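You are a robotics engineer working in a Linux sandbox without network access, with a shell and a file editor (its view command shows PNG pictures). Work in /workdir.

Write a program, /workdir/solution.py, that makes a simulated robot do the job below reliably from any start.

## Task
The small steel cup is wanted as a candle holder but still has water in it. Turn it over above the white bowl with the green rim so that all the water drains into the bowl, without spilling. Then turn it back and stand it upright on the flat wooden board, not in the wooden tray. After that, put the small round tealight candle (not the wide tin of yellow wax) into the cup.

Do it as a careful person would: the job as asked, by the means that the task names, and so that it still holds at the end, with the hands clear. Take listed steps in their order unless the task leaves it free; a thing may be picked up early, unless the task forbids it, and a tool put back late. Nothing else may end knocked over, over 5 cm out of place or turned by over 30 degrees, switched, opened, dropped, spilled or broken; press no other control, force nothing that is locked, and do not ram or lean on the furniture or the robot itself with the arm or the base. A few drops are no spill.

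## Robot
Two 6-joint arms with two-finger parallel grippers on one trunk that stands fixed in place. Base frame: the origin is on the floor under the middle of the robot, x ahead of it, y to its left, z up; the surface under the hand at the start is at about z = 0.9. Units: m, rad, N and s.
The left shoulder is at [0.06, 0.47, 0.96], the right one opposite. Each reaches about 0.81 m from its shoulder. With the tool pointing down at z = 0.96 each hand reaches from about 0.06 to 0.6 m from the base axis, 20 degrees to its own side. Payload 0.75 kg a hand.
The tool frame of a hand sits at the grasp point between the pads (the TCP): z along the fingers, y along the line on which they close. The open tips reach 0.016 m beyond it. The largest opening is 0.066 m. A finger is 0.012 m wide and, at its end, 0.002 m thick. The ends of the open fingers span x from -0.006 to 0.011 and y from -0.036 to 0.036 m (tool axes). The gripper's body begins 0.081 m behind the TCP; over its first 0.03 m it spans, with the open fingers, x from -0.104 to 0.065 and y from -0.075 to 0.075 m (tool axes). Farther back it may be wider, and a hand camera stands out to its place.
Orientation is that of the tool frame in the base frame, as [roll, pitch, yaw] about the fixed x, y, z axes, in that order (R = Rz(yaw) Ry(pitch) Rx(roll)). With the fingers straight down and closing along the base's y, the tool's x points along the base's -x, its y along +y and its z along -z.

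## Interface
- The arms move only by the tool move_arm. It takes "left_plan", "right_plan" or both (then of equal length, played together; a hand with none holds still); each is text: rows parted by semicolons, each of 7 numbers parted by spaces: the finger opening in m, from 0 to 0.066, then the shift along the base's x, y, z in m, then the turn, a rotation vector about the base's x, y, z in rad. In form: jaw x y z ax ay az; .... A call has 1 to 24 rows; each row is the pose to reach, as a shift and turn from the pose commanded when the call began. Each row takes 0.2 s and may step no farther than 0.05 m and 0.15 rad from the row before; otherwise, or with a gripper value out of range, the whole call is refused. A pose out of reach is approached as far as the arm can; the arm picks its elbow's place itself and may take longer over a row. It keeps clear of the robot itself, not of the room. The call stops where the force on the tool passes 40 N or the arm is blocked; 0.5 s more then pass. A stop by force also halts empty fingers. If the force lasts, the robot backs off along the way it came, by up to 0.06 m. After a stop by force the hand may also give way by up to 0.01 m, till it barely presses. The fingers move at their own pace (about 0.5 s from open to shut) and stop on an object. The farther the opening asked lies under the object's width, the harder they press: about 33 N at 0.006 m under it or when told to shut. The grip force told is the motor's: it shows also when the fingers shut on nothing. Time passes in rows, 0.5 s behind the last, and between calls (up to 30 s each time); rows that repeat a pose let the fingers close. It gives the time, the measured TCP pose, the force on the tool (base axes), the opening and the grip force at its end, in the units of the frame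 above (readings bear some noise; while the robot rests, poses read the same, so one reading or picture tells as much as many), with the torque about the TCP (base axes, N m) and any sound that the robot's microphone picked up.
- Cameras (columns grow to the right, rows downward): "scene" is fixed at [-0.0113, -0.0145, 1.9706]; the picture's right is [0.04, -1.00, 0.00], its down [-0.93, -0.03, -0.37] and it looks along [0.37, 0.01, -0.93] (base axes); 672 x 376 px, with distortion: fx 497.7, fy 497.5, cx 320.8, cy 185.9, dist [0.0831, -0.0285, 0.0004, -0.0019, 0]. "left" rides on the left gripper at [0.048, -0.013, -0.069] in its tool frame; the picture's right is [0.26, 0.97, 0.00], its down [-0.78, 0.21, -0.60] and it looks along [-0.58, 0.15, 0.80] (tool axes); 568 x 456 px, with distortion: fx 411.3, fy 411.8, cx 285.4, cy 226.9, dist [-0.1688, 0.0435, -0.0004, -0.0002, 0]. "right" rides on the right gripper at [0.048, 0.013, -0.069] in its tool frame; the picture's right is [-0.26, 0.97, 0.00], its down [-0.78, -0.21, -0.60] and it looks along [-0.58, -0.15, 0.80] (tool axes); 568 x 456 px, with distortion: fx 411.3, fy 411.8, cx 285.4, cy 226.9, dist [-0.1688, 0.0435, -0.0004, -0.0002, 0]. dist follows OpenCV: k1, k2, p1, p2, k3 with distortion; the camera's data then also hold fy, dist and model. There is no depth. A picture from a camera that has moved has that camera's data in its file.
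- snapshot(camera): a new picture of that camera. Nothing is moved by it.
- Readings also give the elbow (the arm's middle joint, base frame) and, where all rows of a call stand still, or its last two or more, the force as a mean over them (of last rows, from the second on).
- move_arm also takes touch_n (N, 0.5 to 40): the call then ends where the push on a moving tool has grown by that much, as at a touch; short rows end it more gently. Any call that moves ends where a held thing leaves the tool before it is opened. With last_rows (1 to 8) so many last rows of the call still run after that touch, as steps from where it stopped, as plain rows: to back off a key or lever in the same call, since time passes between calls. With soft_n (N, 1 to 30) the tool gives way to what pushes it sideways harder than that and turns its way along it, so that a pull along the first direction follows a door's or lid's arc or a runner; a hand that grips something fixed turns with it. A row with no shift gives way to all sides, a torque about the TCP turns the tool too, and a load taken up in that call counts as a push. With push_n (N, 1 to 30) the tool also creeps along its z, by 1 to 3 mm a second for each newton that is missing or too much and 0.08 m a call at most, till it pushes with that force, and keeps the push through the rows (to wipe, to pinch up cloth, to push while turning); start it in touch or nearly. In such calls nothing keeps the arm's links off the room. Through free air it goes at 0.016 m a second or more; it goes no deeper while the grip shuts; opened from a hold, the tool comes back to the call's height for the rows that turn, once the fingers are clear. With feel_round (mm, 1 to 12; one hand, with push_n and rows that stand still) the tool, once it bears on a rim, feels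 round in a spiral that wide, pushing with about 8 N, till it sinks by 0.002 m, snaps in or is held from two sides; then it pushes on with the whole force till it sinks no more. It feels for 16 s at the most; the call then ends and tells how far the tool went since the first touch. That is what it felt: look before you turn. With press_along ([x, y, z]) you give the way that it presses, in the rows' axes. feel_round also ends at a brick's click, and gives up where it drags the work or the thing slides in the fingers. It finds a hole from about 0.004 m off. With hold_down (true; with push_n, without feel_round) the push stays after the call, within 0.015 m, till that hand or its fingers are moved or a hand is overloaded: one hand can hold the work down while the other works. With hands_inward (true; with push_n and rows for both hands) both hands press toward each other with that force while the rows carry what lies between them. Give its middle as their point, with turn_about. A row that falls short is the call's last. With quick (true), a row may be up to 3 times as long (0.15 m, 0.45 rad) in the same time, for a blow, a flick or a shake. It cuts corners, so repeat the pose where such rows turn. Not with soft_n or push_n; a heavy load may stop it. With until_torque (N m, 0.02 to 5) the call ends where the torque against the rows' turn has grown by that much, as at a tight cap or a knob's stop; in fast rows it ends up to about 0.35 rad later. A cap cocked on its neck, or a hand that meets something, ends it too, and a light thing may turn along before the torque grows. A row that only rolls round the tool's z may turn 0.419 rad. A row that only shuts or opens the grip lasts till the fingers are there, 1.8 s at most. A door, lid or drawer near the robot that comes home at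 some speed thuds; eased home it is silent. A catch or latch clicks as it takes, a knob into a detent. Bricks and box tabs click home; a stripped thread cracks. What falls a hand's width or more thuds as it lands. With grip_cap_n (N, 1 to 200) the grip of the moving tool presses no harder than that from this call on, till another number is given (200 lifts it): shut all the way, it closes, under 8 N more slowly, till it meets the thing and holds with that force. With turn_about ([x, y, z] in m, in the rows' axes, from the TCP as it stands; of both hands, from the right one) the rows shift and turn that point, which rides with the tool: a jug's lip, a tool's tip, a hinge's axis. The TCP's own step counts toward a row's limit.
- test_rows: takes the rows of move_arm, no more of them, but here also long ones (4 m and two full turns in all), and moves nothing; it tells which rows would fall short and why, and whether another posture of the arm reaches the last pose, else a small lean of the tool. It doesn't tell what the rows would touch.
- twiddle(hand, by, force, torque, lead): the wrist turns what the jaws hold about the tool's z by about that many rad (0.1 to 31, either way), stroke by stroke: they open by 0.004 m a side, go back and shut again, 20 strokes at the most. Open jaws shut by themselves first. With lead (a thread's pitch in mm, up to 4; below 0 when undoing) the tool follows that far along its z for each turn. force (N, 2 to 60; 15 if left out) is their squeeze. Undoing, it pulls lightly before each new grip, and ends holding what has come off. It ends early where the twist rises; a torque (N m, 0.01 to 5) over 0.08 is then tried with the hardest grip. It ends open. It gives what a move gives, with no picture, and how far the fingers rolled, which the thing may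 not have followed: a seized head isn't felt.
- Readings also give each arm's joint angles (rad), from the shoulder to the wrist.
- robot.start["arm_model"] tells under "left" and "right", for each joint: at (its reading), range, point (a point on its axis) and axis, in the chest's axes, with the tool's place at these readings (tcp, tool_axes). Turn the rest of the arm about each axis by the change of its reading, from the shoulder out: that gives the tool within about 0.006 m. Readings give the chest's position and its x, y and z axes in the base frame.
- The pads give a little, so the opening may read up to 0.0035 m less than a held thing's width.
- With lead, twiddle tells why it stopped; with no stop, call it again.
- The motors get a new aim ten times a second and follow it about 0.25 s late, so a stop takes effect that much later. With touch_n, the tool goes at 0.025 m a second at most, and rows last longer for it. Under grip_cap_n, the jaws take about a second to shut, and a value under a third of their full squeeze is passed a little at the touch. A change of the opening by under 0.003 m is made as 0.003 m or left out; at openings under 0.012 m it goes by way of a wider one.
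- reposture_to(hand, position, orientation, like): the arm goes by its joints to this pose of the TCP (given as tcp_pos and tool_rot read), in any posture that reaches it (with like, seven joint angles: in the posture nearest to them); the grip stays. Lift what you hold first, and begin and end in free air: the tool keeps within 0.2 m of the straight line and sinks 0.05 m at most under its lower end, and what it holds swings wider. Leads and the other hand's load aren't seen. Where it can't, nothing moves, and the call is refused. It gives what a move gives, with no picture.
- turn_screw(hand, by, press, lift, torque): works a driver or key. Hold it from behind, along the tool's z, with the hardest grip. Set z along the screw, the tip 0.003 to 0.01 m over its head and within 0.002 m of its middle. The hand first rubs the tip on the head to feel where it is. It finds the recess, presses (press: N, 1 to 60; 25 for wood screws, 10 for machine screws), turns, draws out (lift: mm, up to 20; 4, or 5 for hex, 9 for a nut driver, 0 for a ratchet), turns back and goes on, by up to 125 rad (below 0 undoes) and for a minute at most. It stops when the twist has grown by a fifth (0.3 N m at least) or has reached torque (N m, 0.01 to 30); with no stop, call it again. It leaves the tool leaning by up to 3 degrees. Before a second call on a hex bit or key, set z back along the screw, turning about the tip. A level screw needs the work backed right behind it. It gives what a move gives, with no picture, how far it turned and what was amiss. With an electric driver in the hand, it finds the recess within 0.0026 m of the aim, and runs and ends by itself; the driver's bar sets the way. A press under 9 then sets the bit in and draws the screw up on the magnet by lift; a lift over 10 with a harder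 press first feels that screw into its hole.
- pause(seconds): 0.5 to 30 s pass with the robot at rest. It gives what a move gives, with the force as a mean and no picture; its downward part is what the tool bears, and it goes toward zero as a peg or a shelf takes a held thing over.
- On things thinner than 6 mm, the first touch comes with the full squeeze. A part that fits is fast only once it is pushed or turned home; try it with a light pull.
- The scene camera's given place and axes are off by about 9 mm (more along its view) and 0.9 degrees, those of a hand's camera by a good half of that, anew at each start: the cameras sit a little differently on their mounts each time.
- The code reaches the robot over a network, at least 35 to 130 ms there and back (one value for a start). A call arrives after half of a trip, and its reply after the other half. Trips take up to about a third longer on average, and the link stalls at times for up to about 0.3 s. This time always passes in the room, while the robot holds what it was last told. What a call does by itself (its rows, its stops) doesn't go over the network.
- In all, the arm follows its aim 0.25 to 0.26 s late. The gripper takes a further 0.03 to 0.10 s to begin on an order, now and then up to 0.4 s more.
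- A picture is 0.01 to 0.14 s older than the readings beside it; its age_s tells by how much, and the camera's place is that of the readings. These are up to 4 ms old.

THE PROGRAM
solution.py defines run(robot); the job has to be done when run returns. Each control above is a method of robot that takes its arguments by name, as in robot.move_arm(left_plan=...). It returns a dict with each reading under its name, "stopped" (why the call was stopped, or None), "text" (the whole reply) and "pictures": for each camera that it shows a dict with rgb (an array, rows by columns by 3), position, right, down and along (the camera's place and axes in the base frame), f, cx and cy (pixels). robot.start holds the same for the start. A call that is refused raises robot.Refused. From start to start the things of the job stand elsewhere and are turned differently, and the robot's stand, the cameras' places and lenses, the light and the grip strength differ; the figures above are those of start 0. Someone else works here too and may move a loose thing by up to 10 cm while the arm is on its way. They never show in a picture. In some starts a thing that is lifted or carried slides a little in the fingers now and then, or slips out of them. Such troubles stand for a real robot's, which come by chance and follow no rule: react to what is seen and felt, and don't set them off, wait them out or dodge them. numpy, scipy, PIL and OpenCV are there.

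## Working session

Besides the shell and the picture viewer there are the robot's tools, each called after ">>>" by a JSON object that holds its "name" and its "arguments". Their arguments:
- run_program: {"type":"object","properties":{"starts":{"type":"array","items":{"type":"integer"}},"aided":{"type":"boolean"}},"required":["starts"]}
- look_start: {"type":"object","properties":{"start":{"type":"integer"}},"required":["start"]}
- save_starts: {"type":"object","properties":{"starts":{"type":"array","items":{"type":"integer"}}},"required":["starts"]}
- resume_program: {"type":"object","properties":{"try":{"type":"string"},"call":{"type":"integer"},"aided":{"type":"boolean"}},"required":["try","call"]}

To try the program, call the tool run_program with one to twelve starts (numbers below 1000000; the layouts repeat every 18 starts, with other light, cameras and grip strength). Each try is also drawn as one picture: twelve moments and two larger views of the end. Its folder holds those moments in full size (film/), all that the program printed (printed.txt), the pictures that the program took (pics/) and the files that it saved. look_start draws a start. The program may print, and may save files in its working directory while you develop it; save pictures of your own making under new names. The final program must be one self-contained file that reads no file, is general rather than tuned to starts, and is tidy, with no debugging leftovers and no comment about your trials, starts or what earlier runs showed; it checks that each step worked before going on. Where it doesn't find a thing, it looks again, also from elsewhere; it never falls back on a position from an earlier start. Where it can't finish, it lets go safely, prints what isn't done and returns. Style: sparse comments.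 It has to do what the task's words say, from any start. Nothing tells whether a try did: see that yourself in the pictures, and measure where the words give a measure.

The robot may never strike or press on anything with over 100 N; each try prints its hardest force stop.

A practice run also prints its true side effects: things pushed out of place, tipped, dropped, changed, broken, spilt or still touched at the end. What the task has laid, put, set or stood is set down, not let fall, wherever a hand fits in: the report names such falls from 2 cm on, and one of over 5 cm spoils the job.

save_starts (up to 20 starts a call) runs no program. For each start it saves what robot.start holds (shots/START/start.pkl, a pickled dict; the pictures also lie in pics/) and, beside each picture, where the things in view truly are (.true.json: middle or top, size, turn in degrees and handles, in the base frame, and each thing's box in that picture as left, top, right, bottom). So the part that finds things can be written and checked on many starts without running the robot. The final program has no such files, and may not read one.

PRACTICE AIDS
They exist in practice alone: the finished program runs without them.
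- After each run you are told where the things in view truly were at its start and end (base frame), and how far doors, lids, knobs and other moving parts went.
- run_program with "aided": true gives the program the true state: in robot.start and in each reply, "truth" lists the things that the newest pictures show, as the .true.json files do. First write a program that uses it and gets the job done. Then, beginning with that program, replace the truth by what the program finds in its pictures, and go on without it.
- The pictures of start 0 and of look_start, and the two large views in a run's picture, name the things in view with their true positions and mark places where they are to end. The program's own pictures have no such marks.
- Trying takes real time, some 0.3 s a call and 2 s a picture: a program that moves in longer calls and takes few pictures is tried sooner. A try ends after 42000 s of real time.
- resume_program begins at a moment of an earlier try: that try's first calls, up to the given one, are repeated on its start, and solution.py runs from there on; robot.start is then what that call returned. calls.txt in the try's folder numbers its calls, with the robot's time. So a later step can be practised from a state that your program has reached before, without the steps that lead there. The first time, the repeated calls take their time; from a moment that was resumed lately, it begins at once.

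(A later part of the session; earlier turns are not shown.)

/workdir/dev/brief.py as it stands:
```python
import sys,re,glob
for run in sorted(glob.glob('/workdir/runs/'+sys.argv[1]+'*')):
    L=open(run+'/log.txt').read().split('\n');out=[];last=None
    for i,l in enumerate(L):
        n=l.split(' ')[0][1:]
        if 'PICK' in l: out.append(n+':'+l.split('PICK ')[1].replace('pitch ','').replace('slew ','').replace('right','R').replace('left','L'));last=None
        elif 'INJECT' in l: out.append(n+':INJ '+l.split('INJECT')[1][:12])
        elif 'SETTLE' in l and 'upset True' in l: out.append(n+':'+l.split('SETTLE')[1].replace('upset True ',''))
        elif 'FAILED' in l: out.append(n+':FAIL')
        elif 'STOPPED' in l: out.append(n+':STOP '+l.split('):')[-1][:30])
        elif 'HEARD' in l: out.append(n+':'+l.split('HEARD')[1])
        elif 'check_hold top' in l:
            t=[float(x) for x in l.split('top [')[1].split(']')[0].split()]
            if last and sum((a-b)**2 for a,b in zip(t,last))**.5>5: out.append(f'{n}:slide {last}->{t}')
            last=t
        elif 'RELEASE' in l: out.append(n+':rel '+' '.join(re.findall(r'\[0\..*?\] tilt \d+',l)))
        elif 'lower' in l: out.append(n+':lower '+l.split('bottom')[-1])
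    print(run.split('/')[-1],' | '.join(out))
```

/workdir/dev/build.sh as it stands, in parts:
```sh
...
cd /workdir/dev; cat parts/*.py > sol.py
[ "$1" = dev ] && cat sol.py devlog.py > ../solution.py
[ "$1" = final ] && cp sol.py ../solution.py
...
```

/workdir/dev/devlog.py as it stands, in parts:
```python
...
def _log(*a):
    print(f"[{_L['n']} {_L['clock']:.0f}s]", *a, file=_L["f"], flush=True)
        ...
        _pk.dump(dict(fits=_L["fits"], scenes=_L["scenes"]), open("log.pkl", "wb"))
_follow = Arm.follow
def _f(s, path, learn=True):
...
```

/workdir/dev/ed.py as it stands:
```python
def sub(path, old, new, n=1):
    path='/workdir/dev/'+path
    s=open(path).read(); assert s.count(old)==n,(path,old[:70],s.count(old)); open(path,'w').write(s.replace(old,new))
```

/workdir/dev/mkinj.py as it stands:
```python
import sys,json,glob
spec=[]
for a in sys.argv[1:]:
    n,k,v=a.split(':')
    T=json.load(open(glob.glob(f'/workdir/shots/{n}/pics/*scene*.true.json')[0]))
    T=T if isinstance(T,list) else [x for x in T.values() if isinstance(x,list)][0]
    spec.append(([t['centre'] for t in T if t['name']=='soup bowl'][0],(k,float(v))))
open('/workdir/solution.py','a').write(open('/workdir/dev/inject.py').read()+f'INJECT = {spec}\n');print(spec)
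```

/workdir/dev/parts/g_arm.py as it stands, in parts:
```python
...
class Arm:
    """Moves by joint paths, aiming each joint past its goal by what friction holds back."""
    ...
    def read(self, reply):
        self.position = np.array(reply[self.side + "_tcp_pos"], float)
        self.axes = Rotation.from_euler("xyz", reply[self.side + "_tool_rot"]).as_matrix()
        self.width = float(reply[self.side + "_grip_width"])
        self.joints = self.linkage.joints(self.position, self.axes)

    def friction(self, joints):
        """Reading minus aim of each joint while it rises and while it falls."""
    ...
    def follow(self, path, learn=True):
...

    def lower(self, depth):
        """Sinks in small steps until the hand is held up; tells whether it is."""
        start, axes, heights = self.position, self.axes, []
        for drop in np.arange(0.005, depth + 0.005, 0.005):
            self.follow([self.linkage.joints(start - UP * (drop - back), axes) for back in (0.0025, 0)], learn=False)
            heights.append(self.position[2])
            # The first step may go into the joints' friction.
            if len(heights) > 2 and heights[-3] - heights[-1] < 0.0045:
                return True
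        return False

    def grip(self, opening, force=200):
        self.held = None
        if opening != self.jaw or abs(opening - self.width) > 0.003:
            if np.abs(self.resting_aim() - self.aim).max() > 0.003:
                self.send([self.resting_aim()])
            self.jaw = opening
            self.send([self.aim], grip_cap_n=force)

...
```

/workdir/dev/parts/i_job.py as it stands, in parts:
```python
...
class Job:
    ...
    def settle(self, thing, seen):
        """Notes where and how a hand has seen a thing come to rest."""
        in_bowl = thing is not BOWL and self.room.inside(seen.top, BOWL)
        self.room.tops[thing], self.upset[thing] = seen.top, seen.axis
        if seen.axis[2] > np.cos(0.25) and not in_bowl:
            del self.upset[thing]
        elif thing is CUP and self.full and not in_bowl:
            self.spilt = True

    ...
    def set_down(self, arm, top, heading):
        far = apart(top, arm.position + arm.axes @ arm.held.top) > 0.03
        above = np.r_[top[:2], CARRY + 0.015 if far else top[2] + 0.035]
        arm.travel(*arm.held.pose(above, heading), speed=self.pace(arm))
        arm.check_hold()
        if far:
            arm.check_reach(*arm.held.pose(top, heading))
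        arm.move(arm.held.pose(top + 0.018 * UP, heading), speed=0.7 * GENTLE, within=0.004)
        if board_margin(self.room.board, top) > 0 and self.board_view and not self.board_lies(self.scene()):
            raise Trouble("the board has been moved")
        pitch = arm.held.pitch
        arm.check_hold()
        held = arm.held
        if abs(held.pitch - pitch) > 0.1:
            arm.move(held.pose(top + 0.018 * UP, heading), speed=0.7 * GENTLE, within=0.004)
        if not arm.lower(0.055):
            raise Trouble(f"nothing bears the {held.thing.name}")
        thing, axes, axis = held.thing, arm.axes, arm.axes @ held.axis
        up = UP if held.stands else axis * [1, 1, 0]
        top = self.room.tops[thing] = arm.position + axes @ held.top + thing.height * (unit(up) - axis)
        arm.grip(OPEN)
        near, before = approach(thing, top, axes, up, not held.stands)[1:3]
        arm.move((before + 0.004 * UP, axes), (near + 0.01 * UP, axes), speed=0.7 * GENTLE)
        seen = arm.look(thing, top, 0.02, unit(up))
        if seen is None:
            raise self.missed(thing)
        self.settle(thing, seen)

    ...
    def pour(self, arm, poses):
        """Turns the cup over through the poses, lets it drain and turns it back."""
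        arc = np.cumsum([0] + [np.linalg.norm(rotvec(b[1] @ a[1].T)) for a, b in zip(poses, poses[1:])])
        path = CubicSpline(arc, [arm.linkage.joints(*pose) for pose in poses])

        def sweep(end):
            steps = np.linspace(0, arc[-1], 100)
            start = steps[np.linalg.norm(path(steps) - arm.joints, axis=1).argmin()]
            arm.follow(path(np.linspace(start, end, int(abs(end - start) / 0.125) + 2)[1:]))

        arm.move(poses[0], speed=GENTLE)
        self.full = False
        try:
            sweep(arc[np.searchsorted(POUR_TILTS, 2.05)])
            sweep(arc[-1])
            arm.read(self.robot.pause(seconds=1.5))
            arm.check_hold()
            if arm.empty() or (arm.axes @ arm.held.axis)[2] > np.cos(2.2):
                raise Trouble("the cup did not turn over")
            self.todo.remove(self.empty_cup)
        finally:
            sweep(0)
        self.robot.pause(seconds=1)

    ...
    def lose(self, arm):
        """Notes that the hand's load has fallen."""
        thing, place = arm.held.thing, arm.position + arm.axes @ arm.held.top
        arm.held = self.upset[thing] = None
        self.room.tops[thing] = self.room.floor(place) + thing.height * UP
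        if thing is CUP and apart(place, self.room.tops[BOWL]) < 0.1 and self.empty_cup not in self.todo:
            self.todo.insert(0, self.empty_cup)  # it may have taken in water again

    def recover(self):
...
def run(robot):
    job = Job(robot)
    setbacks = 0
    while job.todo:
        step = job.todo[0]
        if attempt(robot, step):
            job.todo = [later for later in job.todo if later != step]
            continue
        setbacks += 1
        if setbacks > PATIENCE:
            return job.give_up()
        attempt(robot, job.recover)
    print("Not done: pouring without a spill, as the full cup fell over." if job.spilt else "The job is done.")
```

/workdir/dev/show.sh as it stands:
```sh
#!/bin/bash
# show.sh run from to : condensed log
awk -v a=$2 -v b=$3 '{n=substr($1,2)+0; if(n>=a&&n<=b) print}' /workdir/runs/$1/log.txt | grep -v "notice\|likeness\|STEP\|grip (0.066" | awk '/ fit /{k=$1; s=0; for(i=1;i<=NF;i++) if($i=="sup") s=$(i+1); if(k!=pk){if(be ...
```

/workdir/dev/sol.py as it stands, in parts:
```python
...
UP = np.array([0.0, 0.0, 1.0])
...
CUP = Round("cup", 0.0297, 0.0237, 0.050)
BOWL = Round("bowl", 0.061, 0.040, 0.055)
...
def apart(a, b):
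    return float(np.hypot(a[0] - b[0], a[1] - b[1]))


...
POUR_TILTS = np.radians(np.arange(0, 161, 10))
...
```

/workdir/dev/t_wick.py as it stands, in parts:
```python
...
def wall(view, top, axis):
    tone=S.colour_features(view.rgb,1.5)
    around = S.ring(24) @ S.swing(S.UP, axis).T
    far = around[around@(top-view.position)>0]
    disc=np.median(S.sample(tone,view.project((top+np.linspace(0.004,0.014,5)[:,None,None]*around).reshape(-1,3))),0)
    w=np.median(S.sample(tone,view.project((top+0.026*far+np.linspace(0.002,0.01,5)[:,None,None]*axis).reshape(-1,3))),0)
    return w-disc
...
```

```bash
cd /workdir/dev && cat > /tmp/e.py <<'E'
from ed import sub
s=open('parts/g_arm.py').read()
a=s.index('    def lower(self, depth):');b=s.index('    def grip(self')
s=s[:a]+'''    def lower(self, depth):
        """Sinks in small steps until something bears the hand; tells whether it does."""
        first, *rest = (self.linkage.joints(self.position - drop * UP, self.axes) for drop in np.arange(0.005, depth, 0.005))
        self.follow([first], learn=False)
        lead, heights = self.aim - first, [self.position[2]]
        for joints in rest:
            self.send([joints + lead])
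            heights.append(self.position[2])
            if len(heights) > 2 and heights[-3] - heights[-1] < 0.005 and self.lift > 9:
                return True
        return False

'''+s[b:]
open('parts/g_arm.py','w').write(s)
sub('parts/g_arm.py','''        self.joints = self.linkage.joints(self.position, self.axes)

    def friction''','''        self.lift = float(reply[self.side + "_wrist_force"][2])
        self.joints = self.linkage.joints(self.position, self.axes)

    def friction''')
sub('parts/i_job.py','arm.lower(0.055)','arm.lower(0.07)')
sub('parts/i_job.py','''        """Notes that the hand's load has fallen."""
''','''        """Notes that the hand's load has fallen, and frees it should the fingers have caught its wall."""
''')
sub('parts/i_job.py','''        if thing is CUP and apart(place, self.room.tops[BOWL]) < 0.1 and self.empty_cup not in self.todo:
            self.todo.insert(0, self.empty_cup)  # it may have taken in water again
''','''        self.spilt |= thing is CUP and self.full
        if thing is CUP and apart(place, self.room.tops[BOWL]) < 0.1 and self.empty_cup not in self.todo:
            self.todo.insert(0, self.empty_cup)  # it may have taken in water again
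        arm.grip(0.02)
''')
sub('parts/i_job.py','''        elif thing is CUP and self.full and not in_bowl:
''','''        elif thing is CUP and self.full:
''')
sub('parts/i_job.py','''        self.full = False
        try:
            sweep(arc[np.searchsorted(POUR_TILTS, 2.05)])
''','''        try:
            sweep(arc[np.searchsorted(POUR_TILTS, 2.05)])
            self.full = False
''')
sub('parts/i_job.py','''    print("Not done: pouring without a spill, as the full cup fell over." if job.spilt else "The job is done.")''',
'''    print("Perhaps not done: pouring without a spill, as the cup fell with water in it." if job.spilt else "The job is done.")''')
d=open('devlog.py').read();d=d[:d.index('_follow = Arm.follow')]
d+='''_lower = Arm.lower
def _lo(s, depth):
    old = s.send
    def send(*a, **k):
        old(*a, **k); _log(f"sink z {s.position[2] * 1000:.1f} w {s.width * 1000:.1f} fz {s.lift} xy {s.position[:2] * 1000}")
    s.send = send
    try: return _lower(s, depth)
    finally: del s.send
Arm.lower = _lo
'''
open('devlog.py','w').write(d)
E
PYTHONPATH=. python3 /tmp/e.py; ./build.sh dev && python3 mkinj.py 16:none:60 5:back:45 7:none:100 13:none:70 0:none:0 4:none:0 6:none:0 3:none:0; ./show.sh 031_start5 153 160 | cut -c1-150;  ./show.sh 031_start5 213 220 | cut -c1-150
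```

```text
[([0.54, 0.114, 0.928], ('none', 60.0)), ([0.513, 0.085, 0.928], ('back', 45.0)), ([0.435, 0.057, 0.928], ('none', 100.0)), ([0.567, 0.175, 0.928], ('none', 70.0)), ([0.467, 0.028, 0.928], ('none', 0.0)), ([0.532, 0.072, 0.928], ('none', 0.0)), ([0.492, -0.059, 0.928], ('none', 0.0)), ([0.458, 0.113, 0.928], ('none', 0.0))]
[153 288s] move r to [ 300. -470. 1160.] err [-0.4 0.2 1.6] rot 0.3 w 66.1
[153 288s] FAILED
[156 290s] PICK left cup pitch 45 slew 30
[157 296s] move l to [530. 289. 996.] err [-5.4 -1.8 -2.3] rot 1.1 w 65.5
[158 296s] fit cup [644. 312. 974.] off [48.1 7.6 23.6] axis [-6.9 -8.4] sup 0.66 shown 1.00 true [0.047, 0.328, 0.859] tilt 83
[158 296s] FAILED
[160 302s] move l to [ 300. 470. 1160.] err [0.2 0.8 1.7] rot 0.9 w 65.5
[213 416s] move r to [ 300. -470. 1160.] err [-0.5 -0.6 1.3] rot 0.6 w 66.1
[213 416s] FAILED
[216 417s] PICK left cup pitch 45 slew 30
[217 424s] move l to [530. 289. 996.] err [-6.2 -5.6 -4.4] rot 1.2 w 65.5
[218 424s] fit cup [ 640. 307. 1006.] off [44.4 2.9 56.4] axis [-13.3 -8. ] sup 0.68 shown 1.00 true [0.047, 0.328, 0.859] tilt 83
[218 424s] FAILED
[220 429s] move l to [ 300. 470. 1160.] err [ 1.3 -1.9 3.8] rot 0.8 w 65.5
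```

>>> {"name": "run_program", "arguments": {"starts": [5,7,13,16,18,22,24,21], "aided": true}}

```text
start 5: the program ran to its end; ended at 244 s after 181 calls; force stops 0; side effects: none; picture: runs/032_start5/film.png
truly, at the start (base frame, m): steel cup middle [0.386, 0.261, 0.925], turned -24.0 degrees; soup bowl middle [0.513, 0.085, 0.928], turned -168.0 degrees; dry cheese board middle [0.355, -0.11, 0.91], turned 1.0 degrees; tealight middle [0.255, 0.056, 0.91], turned 135.0 degrees; market tray middle [0.337, -0.55, 0.93], turned 90.0 degrees; felt waxing pad middle [0.297, 0.32, 0.925], turned 97.0 degrees; cider bottle middle [0.66, -0.34, 0.988], turned 92.0 degrees; comfrey packet middle [0.48, 0.47, 0.909], turned 86.0 degrees
truly, at the end (base frame, m): steel cup middle [0.351, -0.107, 0.945], turned -42.0 degrees; soup bowl middle [0.513, 0.085, 0.928], turned -168.0 degrees; dry cheese board middle [0.355, -0.11, 0.91], turned 1.0 degrees; tealight middle [0.352, -0.108, 0.934], turned 111.0 degrees; felt waxing pad middle [0.297, 0.32, 0.925], turned 97.0 degrees; comfrey packet middle [0.48, 0.47, 0.909], turned 86.0 degrees; cider bottle middle [0.66, -0.34, 0.988], turned 92.0 degrees; market tray middle [0.337, -0.55, 0.93], turned 90.0 degrees; soap press lever middle [0.701, 0.35, 1.113], turned to -0.0 degrees (shut 0.0, open 53.0); bottle capper lever middle [0.703, -0.17, 1.244], turned to -0.0 degrees (shut 0.0, open 53.0)
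truly, parts that move: soap press lever turns from 0 (shut) to 53 (open) degrees: -0 at the start, -0 to -0 on the way, -0 at the end; bottle capper lever turns from 0 (shut) to 53 (open) degrees: -0 at the start, -0 to -0 on the way, -0 at the end
injected drop
The job is done.

start 7: the program ran to its end; ended at 209 s after 150 calls; force stops 0; side effects: none; picture: runs/032_start7/film.png
truly, at the start (base frame, m): steel cup middle [0.323, 0.199, 0.925], turned -174.0 degrees; soup bowl middle [0.435, 0.057, 0.928], turned 127.0 degrees; dry cheese board middle [0.388, -0.193, 0.91], turned -77.0 degrees; tealight middle [0.292, 0.085, 0.91], turned 173.0 degrees; market tray middle [0.4, -0.521, 0.93], turned 90.0 degrees; felt waxing pad middle [0.36, 0.349, 0.925], turned 97.0 degrees
truly, at the end (base frame, m): steel cup middle [0.376, -0.146, 0.945], turned 154.0 degrees; soup bowl middle [0.435, 0.057, 0.928], turned 127.0 degrees; dry cheese board middle [0.388, -0.193, 0.91], turned -77.0 degrees; tealight middle [0.377, -0.145, 0.934], turned 180.0 degrees; market tray middle [0.4, -0.521, 0.93], turned 90.0 degrees; felt waxing pad middle [0.36, 0.349, 0.925], turned 97.0 degrees; comfrey packet middle [0.48, 0.57, 0.909], turned 86.0 degrees; soap press lever middle [0.701, 0.45, 1.113], turned to -0.0 degrees (shut 0.0, open 53.0)
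truly, parts that move: soap press lever turns from 0 (shut) to 53 (open) degrees: -0 at the start, -0 to -0 on the way, -0 at the end; bottle capper lever turns from 0 (shut) to 53 (open) degrees: -0 at the start, -0 to -0 on the way, -0 at the end
the tealight is not where it was
The job is done.

start 13: the program ran to its end; ended at 133 s after 99 calls; force stops 0; side effects: none; picture: runs/032_start13/film.png
truly, at the start (base frame, m): steel cup middle [0.343, 0.225, 0.925], turned 28.0 degrees; soup bowl middle [0.567, 0.175, 0.928], turned -46.0 degrees; dry cheese board middle [0.401, -0.212, 0.91], turned 164.0 degrees; tealight middle [0.305, -0.049, 0.91], turned -3.0 degrees; market tray middle [0.4, -0.53, 0.93], turned 90.0 degrees; felt waxing pad middle [0.36, 0.34, 0.925], turned 97.0 degrees
truly, at the end (base frame, m): steel cup middle [0.341, -0.176, 0.945], turned -43.0 degrees; soup bowl middle [0.567, 0.175, 0.928], turned -47.0 degrees; dry cheese board middle [0.401, -0.212, 0.91], turned 164.0 degrees; tealight middle [0.342, -0.176, 0.934], turned -19.0 degrees; felt waxing pad middle [0.36, 0.34, 0.925], turned 97.0 degrees; comfrey packet middle [0.48, 0.57, 0.909], turned 86.0 degrees; market tray middle [0.4, -0.53, 0.93], turned 90.0 degrees; cider bottle middle [0.66, -0.24, 0.988], turned 92.0 degrees; soap press lever middle [0.701, 0.45, 1.113], turned to -0.0 degrees (shut 0.0, open 53.0)
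truly, parts that move: soap press lever turns from 0 (shut) to 53 (open) degrees: -0 at the start, -0 to -0 on the way, -0 at the end; bottle capper lever turns from 0 (shut) to 53 (open) degrees: -0 at the start, -0 to -0 on the way, -0 at the end
The job is done.

start 16: the program ran to its end; ended at 223 s after 166 calls; force stops 0; side effects: none; picture: runs/032_start16/film.png
truly, at the start (base frame, m): steel cup middle [0.406, 0.021, 0.925], turned 14.0 degrees; soup bowl middle [0.54, 0.114, 0.928], turned 10.0 degrees; dry cheese board middle [0.4, -0.231, 0.91], turned 82.0 degrees; tealight middle [0.242, -0.095, 0.91], turned -104.0 degrees; comfrey packet middle [0.48, 0.47, 0.909], turned 86.0 degrees; felt waxing pad middle [0.36, 0.288, 0.925], turned 97.0 degrees; bottle capper lever middle [0.703, -0.17, 1.244], turned to -0.0 degrees (shut 0.0, open 53.0); soap press lever middle [0.701, 0.35, 1.113], turned to -0.0 degrees (shut 0.0, open 53.0)
truly, at the end (base frame, m): steel cup middle [0.418, -0.227, 0.945], turned -35.0 degrees; soup bowl middle [0.54, 0.114, 0.928], turned 10.0 degrees; dry cheese board middle [0.4, -0.231, 0.91], turned 82.0 degrees; tealight middle [0.417, -0.228, 0.934], turned -137.0 degrees; market tray middle [0.4, -0.582, 0.93], turned 90.0 degrees; comfrey packet middle [0.48, 0.47, 0.909], turned 86.0 degrees; felt waxing pad middle [0.36, 0.288, 0.925], turned 97.0 degrees; soap press lever middle [0.701, 0.35, 1.113], turned to -0.0 degrees (shut 0.0, open 53.0); cider bottle middle [0.66, -0.34, 0.988], turned 92.0 degrees
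truly, parts that move: bottle capper lever turns from 0 (shut) to 53 (open) degrees: -0 at the start, -0 to -0 on the way, -0 at the end; soap press lever turns from 0 (shut) to 53 (open) degrees: -0 at the start, -0 to -0 on the way, -0 at the end
The job is done.

start 18: the program ran to its end; ended at 154 s after 109 calls; force stops 0; side effects: none; picture: runs/032_start18/film.png
truly, at the start (base frame, m): steel cup middle [0.375, 0.148, 0.925], turned 165.0 degrees; soup bowl middle [0.467, 0.028, 0.928], turned -8.0 degrees; dry cheese board middle [0.452, -0.213, 0.91], turned 6.0 degrees; tealight middle [0.322, -0.05, 0.91], turned -126.0 degrees; felt waxing pad middle [0.41, 0.374, 0.925], turned 97.0 degrees; market tray middle [0.45, -0.496, 0.93], turned 90.0 degrees; comfrey packet middle [0.53, 0.57, 0.909], turned 86.0 degrees
truly, at the end (base frame, m): steel cup middle [0.446, -0.228, 0.945], turned 106.0 degrees; soup bowl middle [0.467, 0.028, 0.928], turned -8.0 degrees; dry cheese board middle [0.452, -0.213, 0.91], turned 6.0 degrees; tealight middle [0.447, -0.227, 0.934], turned -159.0 degrees; market tray middle [0.45, -0.496, 0.93], turned 90.0 degrees; felt waxing pad middle [0.41, 0.374, 0.925], turned 97.0 degrees; comfrey packet middle [0.53, 0.57, 0.909], turned 86.0 degrees; cider bottle middle [0.71, -0.24, 0.988], turned 92.0 degrees; cider bottle middle [0.8, -0.24, 0.988], turned 102.0 degrees
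truly, parts that move: bottle capper lever turns from 0 (shut) to 53 (open) degrees: -0 at the start, -0 to -0 on the way, -0 at the end
the bowl is not where it was
The job is done.

start 22: the program ran to its end; ended at 165 s after 126 calls; force stops 0; side effects: none; picture: runs/032_start22/film.png
truly, at the start (base frame, m): steel cup middle [0.283, 0.146, 0.925], turned -27.0 degrees; soup bowl middle [0.532, 0.072, 0.928], turned 144.0 degrees; dry cheese board middle [0.337, -0.26, 0.91], turned -167.0 degrees; tealight middle [0.509, -0.099, 0.91], turned 29.0 degrees; market tray middle [0.4, -0.58, 0.93], turned 90.0 degrees; felt waxing pad middle [0.36, 0.29, 0.925], turned 97.0 degrees; comfrey packet middle [0.48, 0.52, 0.909], turned 86.0 degrees; soap press lever middle [0.701, 0.4, 1.113], turned to -0.0 degrees (shut 0.0, open 53.0); cider bottle middle [0.66, -0.29, 0.988], turned 92.0 degrees
truly, at the end (base frame, m): steel cup middle [0.348, -0.257, 0.945], turned -53.0 degrees; soup bowl middle [0.532, 0.072, 0.928], turned 144.0 degrees; dry cheese board middle [0.337, -0.26, 0.91], turned -167.0 degrees; tealight middle [0.349, -0.258, 0.934], turned 11.0 degrees; market tray middle [0.4, -0.58, 0.93], turned 90.0 degrees; felt waxing pad middle [0.36, 0.29, 0.925], turned 97.0 degrees; comfrey packet middle [0.48, 0.52, 0.909], turned 86.0 degrees; soap press lever middle [0.701, 0.4, 1.113], turned to -0.0 degrees (shut 0.0, open 53.0); cider bottle middle [0.66, -0.29, 0.988], turned 92.0 degrees
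truly, parts that move: soap press lever turns from 0 (shut) to 53 (open) degrees: -0 at the start, -0 to -0 on the way, -0 at the end; bottle capper lever turns from 0 (shut) to 53 (open) degrees: -0 at the start, -0 to -0 on the way, -0 at the end
The job is done.

start 24: the program ran to its end; ended at 228 s after 151 calls; force stops 0; side effects: none; picture: runs/032_start24/film.png
truly, at the start (base frame, m): steel cup middle [0.389, 0.22, 0.925], turned -48.0 degrees; soup bowl middle [0.492, -0.059, 0.928], turned -5.0 degrees; dry cheese board middle [0.411, -0.248, 0.91], turned 177.0 degrees; tealight middle [0.368, -0.014, 0.91], turned 78.0 degrees; market tray middle [0.45, -0.533, 0.93], turned 90.0 degrees; felt waxing pad middle [0.41, 0.337, 0.925], turned 97.0 degrees; comfrey packet middle [0.53, 0.57, 0.909], turned 86.0 degrees
truly, at the end (base frame, m): steel cup middle [0.409, -0.252, 0.945], turned -172.0 degrees; soup bowl middle [0.492, -0.059, 0.928], turned -5.0 degrees; dry cheese board middle [0.411, -0.248, 0.91], turned 177.0 degrees; tealight middle [0.41, -0.251, 0.934], turned 86.0 degrees; market tray middle [0.45, -0.533, 0.93], turned 90.0 degrees; felt waxing pad middle [0.41, 0.337, 0.925], turned 97.0 degrees; comfrey packet middle [0.53, 0.57, 0.909], turned 86.0 degrees
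truly, parts that move: soap press lever turns from 0 (shut) to 53 (open) degrees: -0 at the start, -0 to -0 on the way, -0 at the end; bottle capper lever turns from 0 (shut) to 53 (open) degrees: -0 at the start, -0 to -0 on the way, -0 at the end
the cup did not sit well in the fingers
The job is done.

start 21: the program ran to its end; ended at 299 s after 228 calls; force stops 1, the hardest at 42 N; side effects: none; picture: runs/032_start21/film.png
truly, at the start (base frame, m): steel cup middle [0.467, 0.26, 0.925], turned -101.0 degrees; soup bowl middle [0.458, 0.113, 0.928], turned 156.0 degrees; dry cheese board middle [0.417, -0.165, 0.91], turned -71.0 degrees; tealight middle [0.285, 0.027, 0.91], turned 68.0 degrees; market tray middle [0.37, -0.5, 0.93], turned 90.0 degrees; felt waxing pad middle [0.33, 0.37, 0.925], turned 97.0 degrees; open board wax tin middle [0.56, -0.73, 0.912], turned -90.0 degrees; cider bottle middle [0.66, -0.29, 0.988], turned 92.0 degrees
truly, at the end (base frame, m): steel cup middle [0.415, -0.141, 0.945], turned -77.0 degrees; soup bowl middle [0.458, 0.113, 0.928], turned 156.0 degrees; dry cheese board middle [0.42, -0.172, 0.91], turned -71.0 degrees; tealight middle [0.415, -0.14, 0.934], turned 35.0 degrees; felt waxing pad middle [0.33, 0.37, 0.925], turned 97.0 degrees; comfrey packet middle [0.48, 0.52, 0.909], turned 86.0 degrees; cider bottle middle [0.66, -0.29, 0.988], turned 92.0 degrees; market tray middle [0.37, -0.5, 0.93], turned 90.0 degrees; bottle capper lever middle [0.703, -0.12, 1.244], turned to -0.0 degrees (shut 0.0, open 53.0); soap press lever middle [0.701, 0.4, 1.113], turned to -0.0 degrees (shut 0.0, open 53.0); cider bottle middle [0.75, -0.29, 0.988], turned 102.0 degrees
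truly, parts that move: soap press lever turns from 0 (shut) to 53 (open) degrees: -0 at the start, -0 to -0 on the way, -0 at the end; bottle capper lever turns from 0 (shut) to 53 (open) degrees: -0 at the start, -0 to -0 on the way, -0 at the end
the tealight is not where it was
the right arm stopped in row 7 (right hand): the held thing left the tool; the commanded pose is now the measured one
the tealight did not sit well in the fingers
the right arm stopped in row 1 (right hand): the force on the tool passed its limit at 42 N (the readings are from after the stop); the commanded pose is now the measured one
The job is done.
```

```bash
cd /workdir/dev && python3 brief.py 032 | cut -c1-900; for r in 5 7 13 16 18 22 24 21; do echo "== $r"; grep -h "sink\|lower" ../runs/032_start$r/log.txt | awk '/sink/{printf "%s(%s) ",$5,$9} /lower/{print "->",$4,$NF}'; done
```

```text
032_start13 7:L cup 45 45 | 46:lower  918.9 | 56:R tealight 90 0 | 81:rel [0.342, -0.178, 0.945] tilt 0 [0.342, -0.176, 0.971] tilt 2
032_start16 7:L cup 55 0 | 24:slide [5.9, -0.3, -5.6]->[2.2, 0.4, 1.1] | 34:lower  887.5 | 38:L cup 45 30 | 83:lower  900.2 | 88:R cup 60 0 | 118:lower  921.8 | 126:R tealight 90 0 | 152:rel [0.418, -0.228, 0.945] tilt 0 [0.418, -0.227, 0.971] tilt 4
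032_start18 6:R cup 45 -30 | 24:slide [-13.3, -4.4, -3.6]->[-11.0, -0.6, -11.3] | 25:FAIL | 52:lower  924.3 | 60:R tealight 90 0 | 90:rel [0.446, -0.227, 0.945] tilt 0 [0.447, -0.228, 0.967] tilt 1
032_start21 7:L cup 45 -60 | 57:lower  919.7 | 66:R tealight 90 0 | 71:FAIL | 84:R tealight 90 0 | 99:STOP  the held thing left the tool; | 99:FAIL | 118:R tealight 90 15 | 144:lower  898.7 | 145:rel [0.414, -0.136, 0.945] tilt 0 [0.352, -0.038, 0.91] tilt 0 | 149:FAIL | 158:R tealight 80 -60 | 169:STOP  the force on the tool passed  | 169:FAIL | 179:R tealight 90 15 | 209:rel [0.417, -0.141, 0.945] tilt 0 [0.417, -0.14, 0.969] tilt 4
032_start22 6:L cup 45 30 | 22:slide [-10.0, 0.3, -12.3]->[-10.7, -0.6, -18.2] | 45:lower  900.8 | 50:R cup 60 0 | 75:lower  918.8 | 83:R tealight 72 15 | 112:rel [0.348, -0.257, 0.945] tilt 0 [0.348, -0.258, 0.97] tilt 1
032_start24 6:L cup 60 45 | 27:lower  902.2 | 31:FAIL | 34:L cup 60 45 | 55:lower  901.7 | 60:R cup 45 -15 | 85:slide [-11.6, -1.4, -11.6]->[-13.9, -0.5, -16.6] | 100:lower  921.9 | 108:R tealight 80 -30 | 137:rel [0.41, -0.253, 0.945] tilt 0 [0.411, -0.249, 0.968] tilt 2
032_start5 7:L cup 68 0 | 33:INJ  back 45.0 [ | 34:FAIL | 50: cup [515.  81. 951.] az 67 tilt 3 sup 0.72 true [0.512, 0.086, 0.929] tilt 0 | 50:L cup 70 40 | 78:lower  900.8 | 82:L cup 55 30 | 105:slide [-6.9, -0.4, -17.4]->[-9.7, 4.1, -13.1] | 109:slide [-9.7, 4.1, -13.1]->[-7.0, -0.3, -17.4] | 121:lower  920.8 | 130:R tealight 80 0 | 162:rel [0.352, -0.108, 0.945] tilt 0 [0.352, -0.109, 0.968] tilt 4
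032_start7 7:L cup 45 30 | 34:slide [-10.8, -0.1, -9.9]->[-10.5, 2.4, -14.7] | 49:lower  920.5 | 58:R tealight 72 -15 | 63:FAIL | 75:L tealight 72 0 | 89:slide [-0.2, 0.1, 5.0]->[2.2, 0.5, 12.7] | 98:lower  899.3 | 99:rel [0.376, -0.146, 0.945] tilt 0 [0.311, 0.001, 0.91] tilt 0 | 105:R tealight 90 -15 | 137:rel [0.376, -0.146, 0.945] tilt 0 [0.374, -0.146, 0.971] tilt 5
== 5
944.6(6.3) 939.3(5.5) 934.5(5.4) 932.5(13.2) 932.2(15.0) -> True 900.8
961.1(5.2) 956.7(6.2) 954.5(9.3) 954.0(13.6) -> True 920.8
== 7
958.9(5.8) 951.9(5.1) 949.5(8.4) 949.1(11.8) -> True 920.5
945.1(5.6) 940.3(6.5) 936.6(6.4) 931.7(6.7) 931.1(12.1) 929.9(13.9) -> True 899.3
== 13
955.7(0.0) 953.8(4.2) 952.3(4.5) 951.8(9.6) -> True 918.9
== 16
962.0(6.0) 957.2(6.4) 953.5(5.7) 948.2(9.5) 947.2(17.3) 943.0(18.2) 941.9(18.6) 938.6(18.1) -> True 887.5
942.9(5.7) 938.9(5.9) 934.5(5.4) 930.9(7.8) 930.6(11.0) -> True 900.2
971.7(2.4) 967.3(6.5) 962.7(6.6) 957.9(7.8) 956.5(12.2) 955.3(14.0) -> True 921.8
== 18
965.2(7.6) 960.1(6.1) 957.7(8.7) 957.2(12.5) -> True 924.3
== 22
946.6(5.5) 941.4(5.1) 937.1(5.9) 932.6(5.8) 932.2(10.0) -> True 900.8
968.2(5.7) 964.5(7.5) 959.4(7.1) 954.9(9.5) 954.5(13.6) -> True 918.8
== 24
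965.3(6.4) 960.5(6.4) 955.5(6.1) 952.7(11.1) 951.6(16.6) -> True 902.2
946.4(6.6) 941.2(7.4) 936.0(7.2) 935.4(11.2) 935.1(14.9) -> True 901.7
960.6(6.6) 956.2(6.8) 950.8(7.4) 950.7(12.5) 950.3(16.8) -> True 921.9
== 21
963.5(4.8) 959.5(6.9) 954.1(6.1) 952.0(5.2) 948.8(7.0) 949.1(9.0) 948.4(10.2) -> True 919.7
949.6(2.9) 945.6(5.6) 939.9(5.6) 936.1(4.5) 934.1(12.4) 931.9(14.7) -> True 898.7
```

```bash
cd /workdir/dev && ./show.sh 032_start21 66 190 | grep -v sink | cut -c1-140
```

```text
[66 91s] PICK right tealight pitch 90 slew 0
[68 98s] move r to [ 274. -4. 1004.] err [-0.2 1. -1.2] rot 0.6 w 66.0
[69 98s] fit tealight [280. 28. 922.] off [-2.2 14.4 3.3] axis [ 2.6 -3.1] sup 0.83 shown 1.00 true [0.285, 0.027, 0.91] tilt 0
[70 100s] move r to [281. 27. 967.] err [ 1. 1.5 -0.9] rot 0.4 w 66.0 within 0.004
[71 100s] fit tealight [284. 28. 923.] off [ 4.6 -0.9 1.7] axis [-1.6 -0.2] sup 0.47 shown 1.00 true [0.335, -0.007, 0.91] tilt 0
[71 100s] FAILED
[74 108s] move r to [ 300. -470. 1160.] err [-1.3 1. 1.1] rot 0.7 w 66.0
[78 113s] move l to [ 273. 32. 1040.] err [ 0.2 2.6 -4.5] rot 1.2 w 66.0
[79 113s] fit tealight [250. 15. 926.] off [-31.8 0.8 7.3] axis [-1.4 4. ] sup 0.60 shown 1.00 true [0.36, -0.024, 0.91] tilt 0
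[80 124s] move l to [ 300. 470. 1160.] err [0.1 1.1 5.3] rot 0.6 w 66.0
[81 129s] move r to [ 347. -52. 1040.] err [ 0.3 -0.6 -4.7] rot 0.6 w 66.0
[82 129s] fit tealight [354. -20. 921.] off [-4.1 16. 2.9] axis [ 0.6 -2.7] sup 0.87 shown 1.00 true [0.36, -0.024, 0.91] tilt 0
[83 130s] move r to [ 313. -103. 1035.] err [0.1 0.4 3.8] rot 0.4 w 66.0
[84 130s] fit tealight [354. -19. 922.] off [0.1 0.7 0.6] axis [ 1.3 -3.4] sup 0.87 shown 1.00 true [0.36, -0.024, 0.91] tilt 0
[84 130s] settle SETTLE tealight [354. -19. 922.] az -68 tilt 4 sup 0.87 upset False true [0.36, -0.024, 0.91] tilt 0
[84 130s] inspect tealight True
[84 130s] PICK right tealight pitch 90 slew 0
[85 133s] move r to [ 343. -36. 1007.] err [-1.8 -0. -0.6] rot 0.2 w 66.0
[86 133s] fit tealight [355. -22. 921.] off [ 0.8 -2.6 -0.8] axis [ 1.6 -3. ] sup 0.84 shown 1.00 true [0.36, -0.024, 0.91] tilt 0
[87 135s] move r to [355. -23. 966.] err [-0.6 0.1 -0.9] rot 0.3 w 66.0 within 0.004
[88 135s] fit tealight [357. -23. 921.] off [ 1.8 -1.5 -0. ] axis [ 1.2 -2.3] sup 0.84 shown 1.00 true [0.36, -0.024, 0.91] tilt 0
[89 137s] move r to [359. -20. 940.] err [ 1. -0.4 2.5] rot 0.4 w 66.0 within 0.003
[90 137s] fit tealight [357. -25. 922.] off [ 0.6 -1.6 0.8] axis [ 1. -3.] sup 0.82 shown 1.00 true [0.36, -0.024, 0.91] tilt 0
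[90 137s] register [ 7.1 -17. 0. ]
[94 141s] move r to [360. -21. 927.] err [-1.2 0.8 0.4] rot 0.3 w 65.6 within 0.002
[96 145s] grip (0, 12) w 37.1 at [358.3 -23.3 925.9]
[97 147s] move r to [358. -23. 951.] err [-0.1 -2. -0.8] rot 0.7 w 36.9
[98 147s] fit tealight [359. -28. 945.] off [ 1.4 -0.7 -1.1] axis [ 3.1 -2.9] sup 0.79 shown 0.79 true [0.36, -0.026, 0.934] tilt 0
[98 147s] check_hold top [ 1.9 -1.8 4.9] pitch 91 w 36.9 secure True
[99 149s] STOPPED stopped in row 7 (right hand): the held thing left the tool; the commanded pose is now the measured one
[99 149s] move TROUBLE the right arm stopped in row 7 (right hand): the held thing left the tool; the commanded pose is now the measured one
[99 149s] FAILED
[102 152s] grip (0.02, 200) w 20.1 at [ 351.2 -36. 1038.4]
[102 152s] lose LOST
[103 156s] move r to [ 300. -470. 1160.] err [-2.6 2. -3.5] rot 0.4 w 20.1
[108 163s] move r to [ 387. -164. 1060.] err [ 2.4 4.8 -5.3] rot 0.8 w 66.0
[109 163s] fit cup [ 409. -134. 973.] off [ 6.8 16.1 3.4] axis [ 2. -3.4] sup 0.91 shown 1.00 true [0.414, -0.136, 0.945] tilt 0
[110 165s] move r to [ 346. -200. 1055.] err [ 0.3 4.1 -6.7] rot 0.7 w 66.0
[111 165s] fit cup [ 409. -134. 974.] off [ 0.6 -0.6 0.1] axis [ 2.3 -3.9] sup 0.88 shown 1.00 true [0.414, -0.136, 0.945] tilt 0
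[111 165s] settle SETTLE cup [ 409. -134. 974.] az -59 tilt 5 sup 0.88 upset False true [0.414, -0.136, 0.945] tilt 0
[111 165s] inspect cup True
[113 168s] move r to [ 300. -470. 1160.] err [-4.5 1.6 0.3] rot 0.6 w 66.0
[115 173s] move r to [ 354. -76. 1040.] err [0.7 0.5 4.3] rot 0.8 w 66.0
[116 173s] fit tealight [348. -35. 923.] off [-7.8 21. 5. ] axis [ 0.9 -2.6] sup 0.89 shown 1.00 true [0.354, -0.038, 0.91] tilt 0
[117 175s] move r to [ 349. -135. 1044.] err [ 5. -2.6 -8.9] rot 1.4 w 66.0
[118 175s] fit tealight [350. -33. 924.] off [1.5 2.1 0.9] axis [ 2. -3.3] sup 0.76 shown 1.00 true [0.354, -0.038, 0.91] tilt 0
[118 175s] settle SETTLE tealight [350. -33. 924.] az -58 tilt 4 sup 0.76 upset False true [0.354, -0.038, 0.91] tilt 0
[118 175s] inspect tealight True
[118 175s] PICK right tealight pitch 90 slew 15
[119 177s] move r to [ 343. -52. 1009.] err [ 1.1 0.5 -1.4] rot 0.3 w 66.0
[120 177s] fit tealight [349. -36. 921.] off [-0.3 -3.2 -3.3] axis [ 3. -3.4] sup 0.89 shown 1.00 true [0.354, -0.038, 0.91] tilt 0
[122 180s] move r to [351. -37. 966.] err [ 0.9 1.2 -1.4] rot 0.3 w 66.0 within 0.004
[123 180s] fit tealight [351. -39. 922.] off [ 1.5 -2.4 0.9] axis [ 0.9 -2.8] sup 0.86 shown 1.00 true [0.354, -0.038, 0.91] tilt 0
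[124 182s] move r to [353. -35. 941.] err [-0.2 0.6 1.1] rot 0.1 w 66.0 within 0.003
[125 182s] fit tealight [352. -40. 922.] off [ 1. -1.2 0. ] axis [ 1.1 -3.4] sup 0.84 shown 1.00 true [0.354, -0.038, 0.91] tilt 0
[125 182s] register [ 9.2 -23.9 0. ]
[129 186s] move r to [353. -36. 927.] err [-0.4 0.4 10. ] rot 1.7 w 65.8 within 0.002
[131 190s] grip (0, 12) w 36.6 at [355.5 -35.6 936. ]
[132 192s] move r to [356. -36. 961.] err [ 1.1 1.8 -20.3] rot 2.0 w 36.6
[133 192s] fit tealight [356. -39. 927.] off [ 3.2 -0.3 -0.6] axis [ 3. -1.8] sup 0.77 shown 0.89 true [0.357, -0.038, 0.915] tilt 1
[133 192s] check_hold top [ 5.1 -1.3 14.2] pitch 89 w 36.6 secure False
[134 193s] move r to [352. -35. 971.] err [-0.3 -0.3 1.3] rot 0.2 w 36.6
[135 193s] fit tealight [352. -40. 958.] off [ 0.3 0.2 -0.2] axis [ 1.5 -0.9] sup 0.80 shown 0.91 true [0.354, -0.038, 0.947] tilt 2
[135 193s] check_hold top [ 4.7 -1.5 14.3] pitch 89 w 36.6 secure False
[137 196s] move r to [352. -35. 954.] err [-0.4 0.6 -1.4] rot 0.2 w 36.6 within 0.004
[138 196s] fit tealight [351. -39. 938.] off [-0.1 0. -0.3] axis [ 1.9 -1.1] sup 0.77 shown 0.91 true [0.353, -0.038, 0.928] tilt 2
[138 196s] check_hold top [ 4.8 -1.4 14.6] pitch 89 w 36.6 secure False
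[144 201s] lower True z 931.9 bottom 898.7
[145 201s] RELEASE cup true [0.414, -0.136, 0.945] tilt 0 tea true [0.352, -0.038, 0.91] tilt 0 hold [ 4.8 -1.4 14.6]
[148 205s] move r to [351. -39. 972.] err [ 5.2 -3.9 0.3] rot 0.7 w 65.6
[149 205s] fit tealight [349. -40. 922.] off [-2.9 -1.1 4.9] axis [ 1. -2.9] sup 0.87 shown 1.00 true [0.352, -0.04, 0.91] tilt 0
[149 205s] settle SETTLE tealight [349. -40. 922.] az -71 tilt 3 sup 0.87 upset False true [0.352, -0.04, 0.91] tilt 0
[149 205s] FAILED
[151 211s] move r to [ 300. -470. 1160.] err [-8.6 2.1 0.1] rot 0.5 w 65.6
[154 216s] move r to [ 389. -177. 1060.] err [-0.3 0.7 9. ] rot 1.6 w 65.6
[155 216s] fit cup [ 413. -133. 972.] off [ 8.9 30.9 2.1] axis [ 2.9 -1.6] sup 0.91 shown 1.00 true [0.417, -0.139, 0.945] tilt 0
[156 218s] move r to [ 344. -216. 1069.] err [ -0.2 2. -13.1] rot 2.0 w 65.6
[157 218s] fit cup [ 412. -137. 975.] off [-1. -3.5 3.2] axis [ 3. -2.9] sup 0.88 shown 1.00 true [0.417, -0.139, 0.945] tilt 0
[157 218s] settle SETTLE cup [ 412. -137. 975.] az -44 tilt 4 sup 0.88 upset False true [0.417, -0.139, 0.945] tilt 0
[157 218s] inspect cup True
[158 218s] PICK right tealight pitch 80 slew -60
[159 222s] move r to [322. -60. 999.] err [0.8 0.4 1.9] rot 0.8 w 65.6
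[160 222s] fit tealight [346. -37. 920.] off [-10.4 26.6 1.2] axis [ 3. -3.4] sup 0.90 shown 1.00 true [0.352, -0.04, 0.91] tilt 0
[163 225s] move r to [339. -38. 964.] err [-1.2 -1.6 -1. ] rot 0.3 w 65.6 within 0.004
[164 225s] fit tealight [349. -39. 919.] off [ 3.3 -1.1 -0.5] axis [ 4.1 -2.3] sup 0.85 shown 1.00 true [0.352, -0.04, 0.91] tilt 0
[165 227s] move r to [351. -39. 939.] err [-1.9 -0.9 -0.8] rot 0.3 w 65.5 within 0.003
[166 227s] fit tealight [349. -39. 920.] off [ 0.2 -0.9 0.8] axis [ 1.4 -2.7] sup 0.82 shown 1.00 true [0.352, -0.04, 0.91] tilt 0
[166 227s] register [2.3 0.7 0. ]
[169 231s] STOPPED stopped in row 1 (right hand): the force on the tool passed its limit at 42 N (the readings are from after the stop); the
[169 231s] move TROUBLE the right arm stopped in row 1 (right hand): the force on the tool passed its limit at 42 N (the readings are from a
[169 231s] FAILED
[172 238s] move r to [ 300. -470. 1160.] err [-7.4 1.8 3.8] rot 1.4 w 65.6
[175 242s] move r to [ 384. -152. 1060.] err [ 2. -1.3 4.2] rot 1.0 w 65.6
[176 242s] fit cup [ 413. -135. 972.] off [14.6 2.7 1.8] axis [ 3.4 -3.5] sup 0.90 shown 1.00 true [0.417, -0.139, 0.945] tilt 0
[177 244s] move r to [ 343. -195. 1064.] err [-1.4 2.4 -8.4] rot 1.2 w 65.6
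[178 244s] fit cup [ 412. -136. 973.] off [-0.6 -0.9 1.2] axis [ 2.8 -3.7] sup 0.86 shown 1.00 true [0.417, -0.139, 0.945] tilt 0
[178 244s] settle SETTLE cup [ 412. -136. 973.] az -53 tilt 5 sup 0.86 upset False true [0.417, -0.139, 0.945] tilt 0
[178 244s] inspect cup True
[179 244s] PICK right tealight pitch 90 slew 15
[180 248s] move r to [ 342. -59. 1004.] err [ 0. 1.8 -0.2] rot 0.2 w 65.6
[181 248s] fit tealight [348. -38. 921.] off [-0.4 2. 3. ] axis [ 1.8 -3.5] sup 0.86 shown 1.00 true [0.352, -0.04, 0.91] tilt 0
[183 250s] move r to [348. -39. 966.] err [ 2.2 1.8 -0.6] rot 0.6 w 65.6 within 0.004
[184 250s] fit tealight [348. -40. 923.] off [ 0.9 -2. 1.2] axis [ 0.8 -3.4] sup 0.87 shown 1.00 true [0.352, -0.04, 0.91] tilt 0
[185 252s] move r to [350. -37. 942.] err [-0.3 1.8 1.8] rot 0.6 w 65.6 within 0.003
[186 252s] fit tealight [349. -41. 922.] off [ 1. -1.3 -1. ] axis [ 0.6 -3.9] sup 0.82 shown 1.00 true [0.352, -0.04, 0.91] tilt 0
[186 252s] register [ 3.7 -0.6 0. ]
[190 256s] move r to [351. -37. 927.] err [-0.8 0.6 1.9] rot 0.2 w 65.3 within 0.002
```

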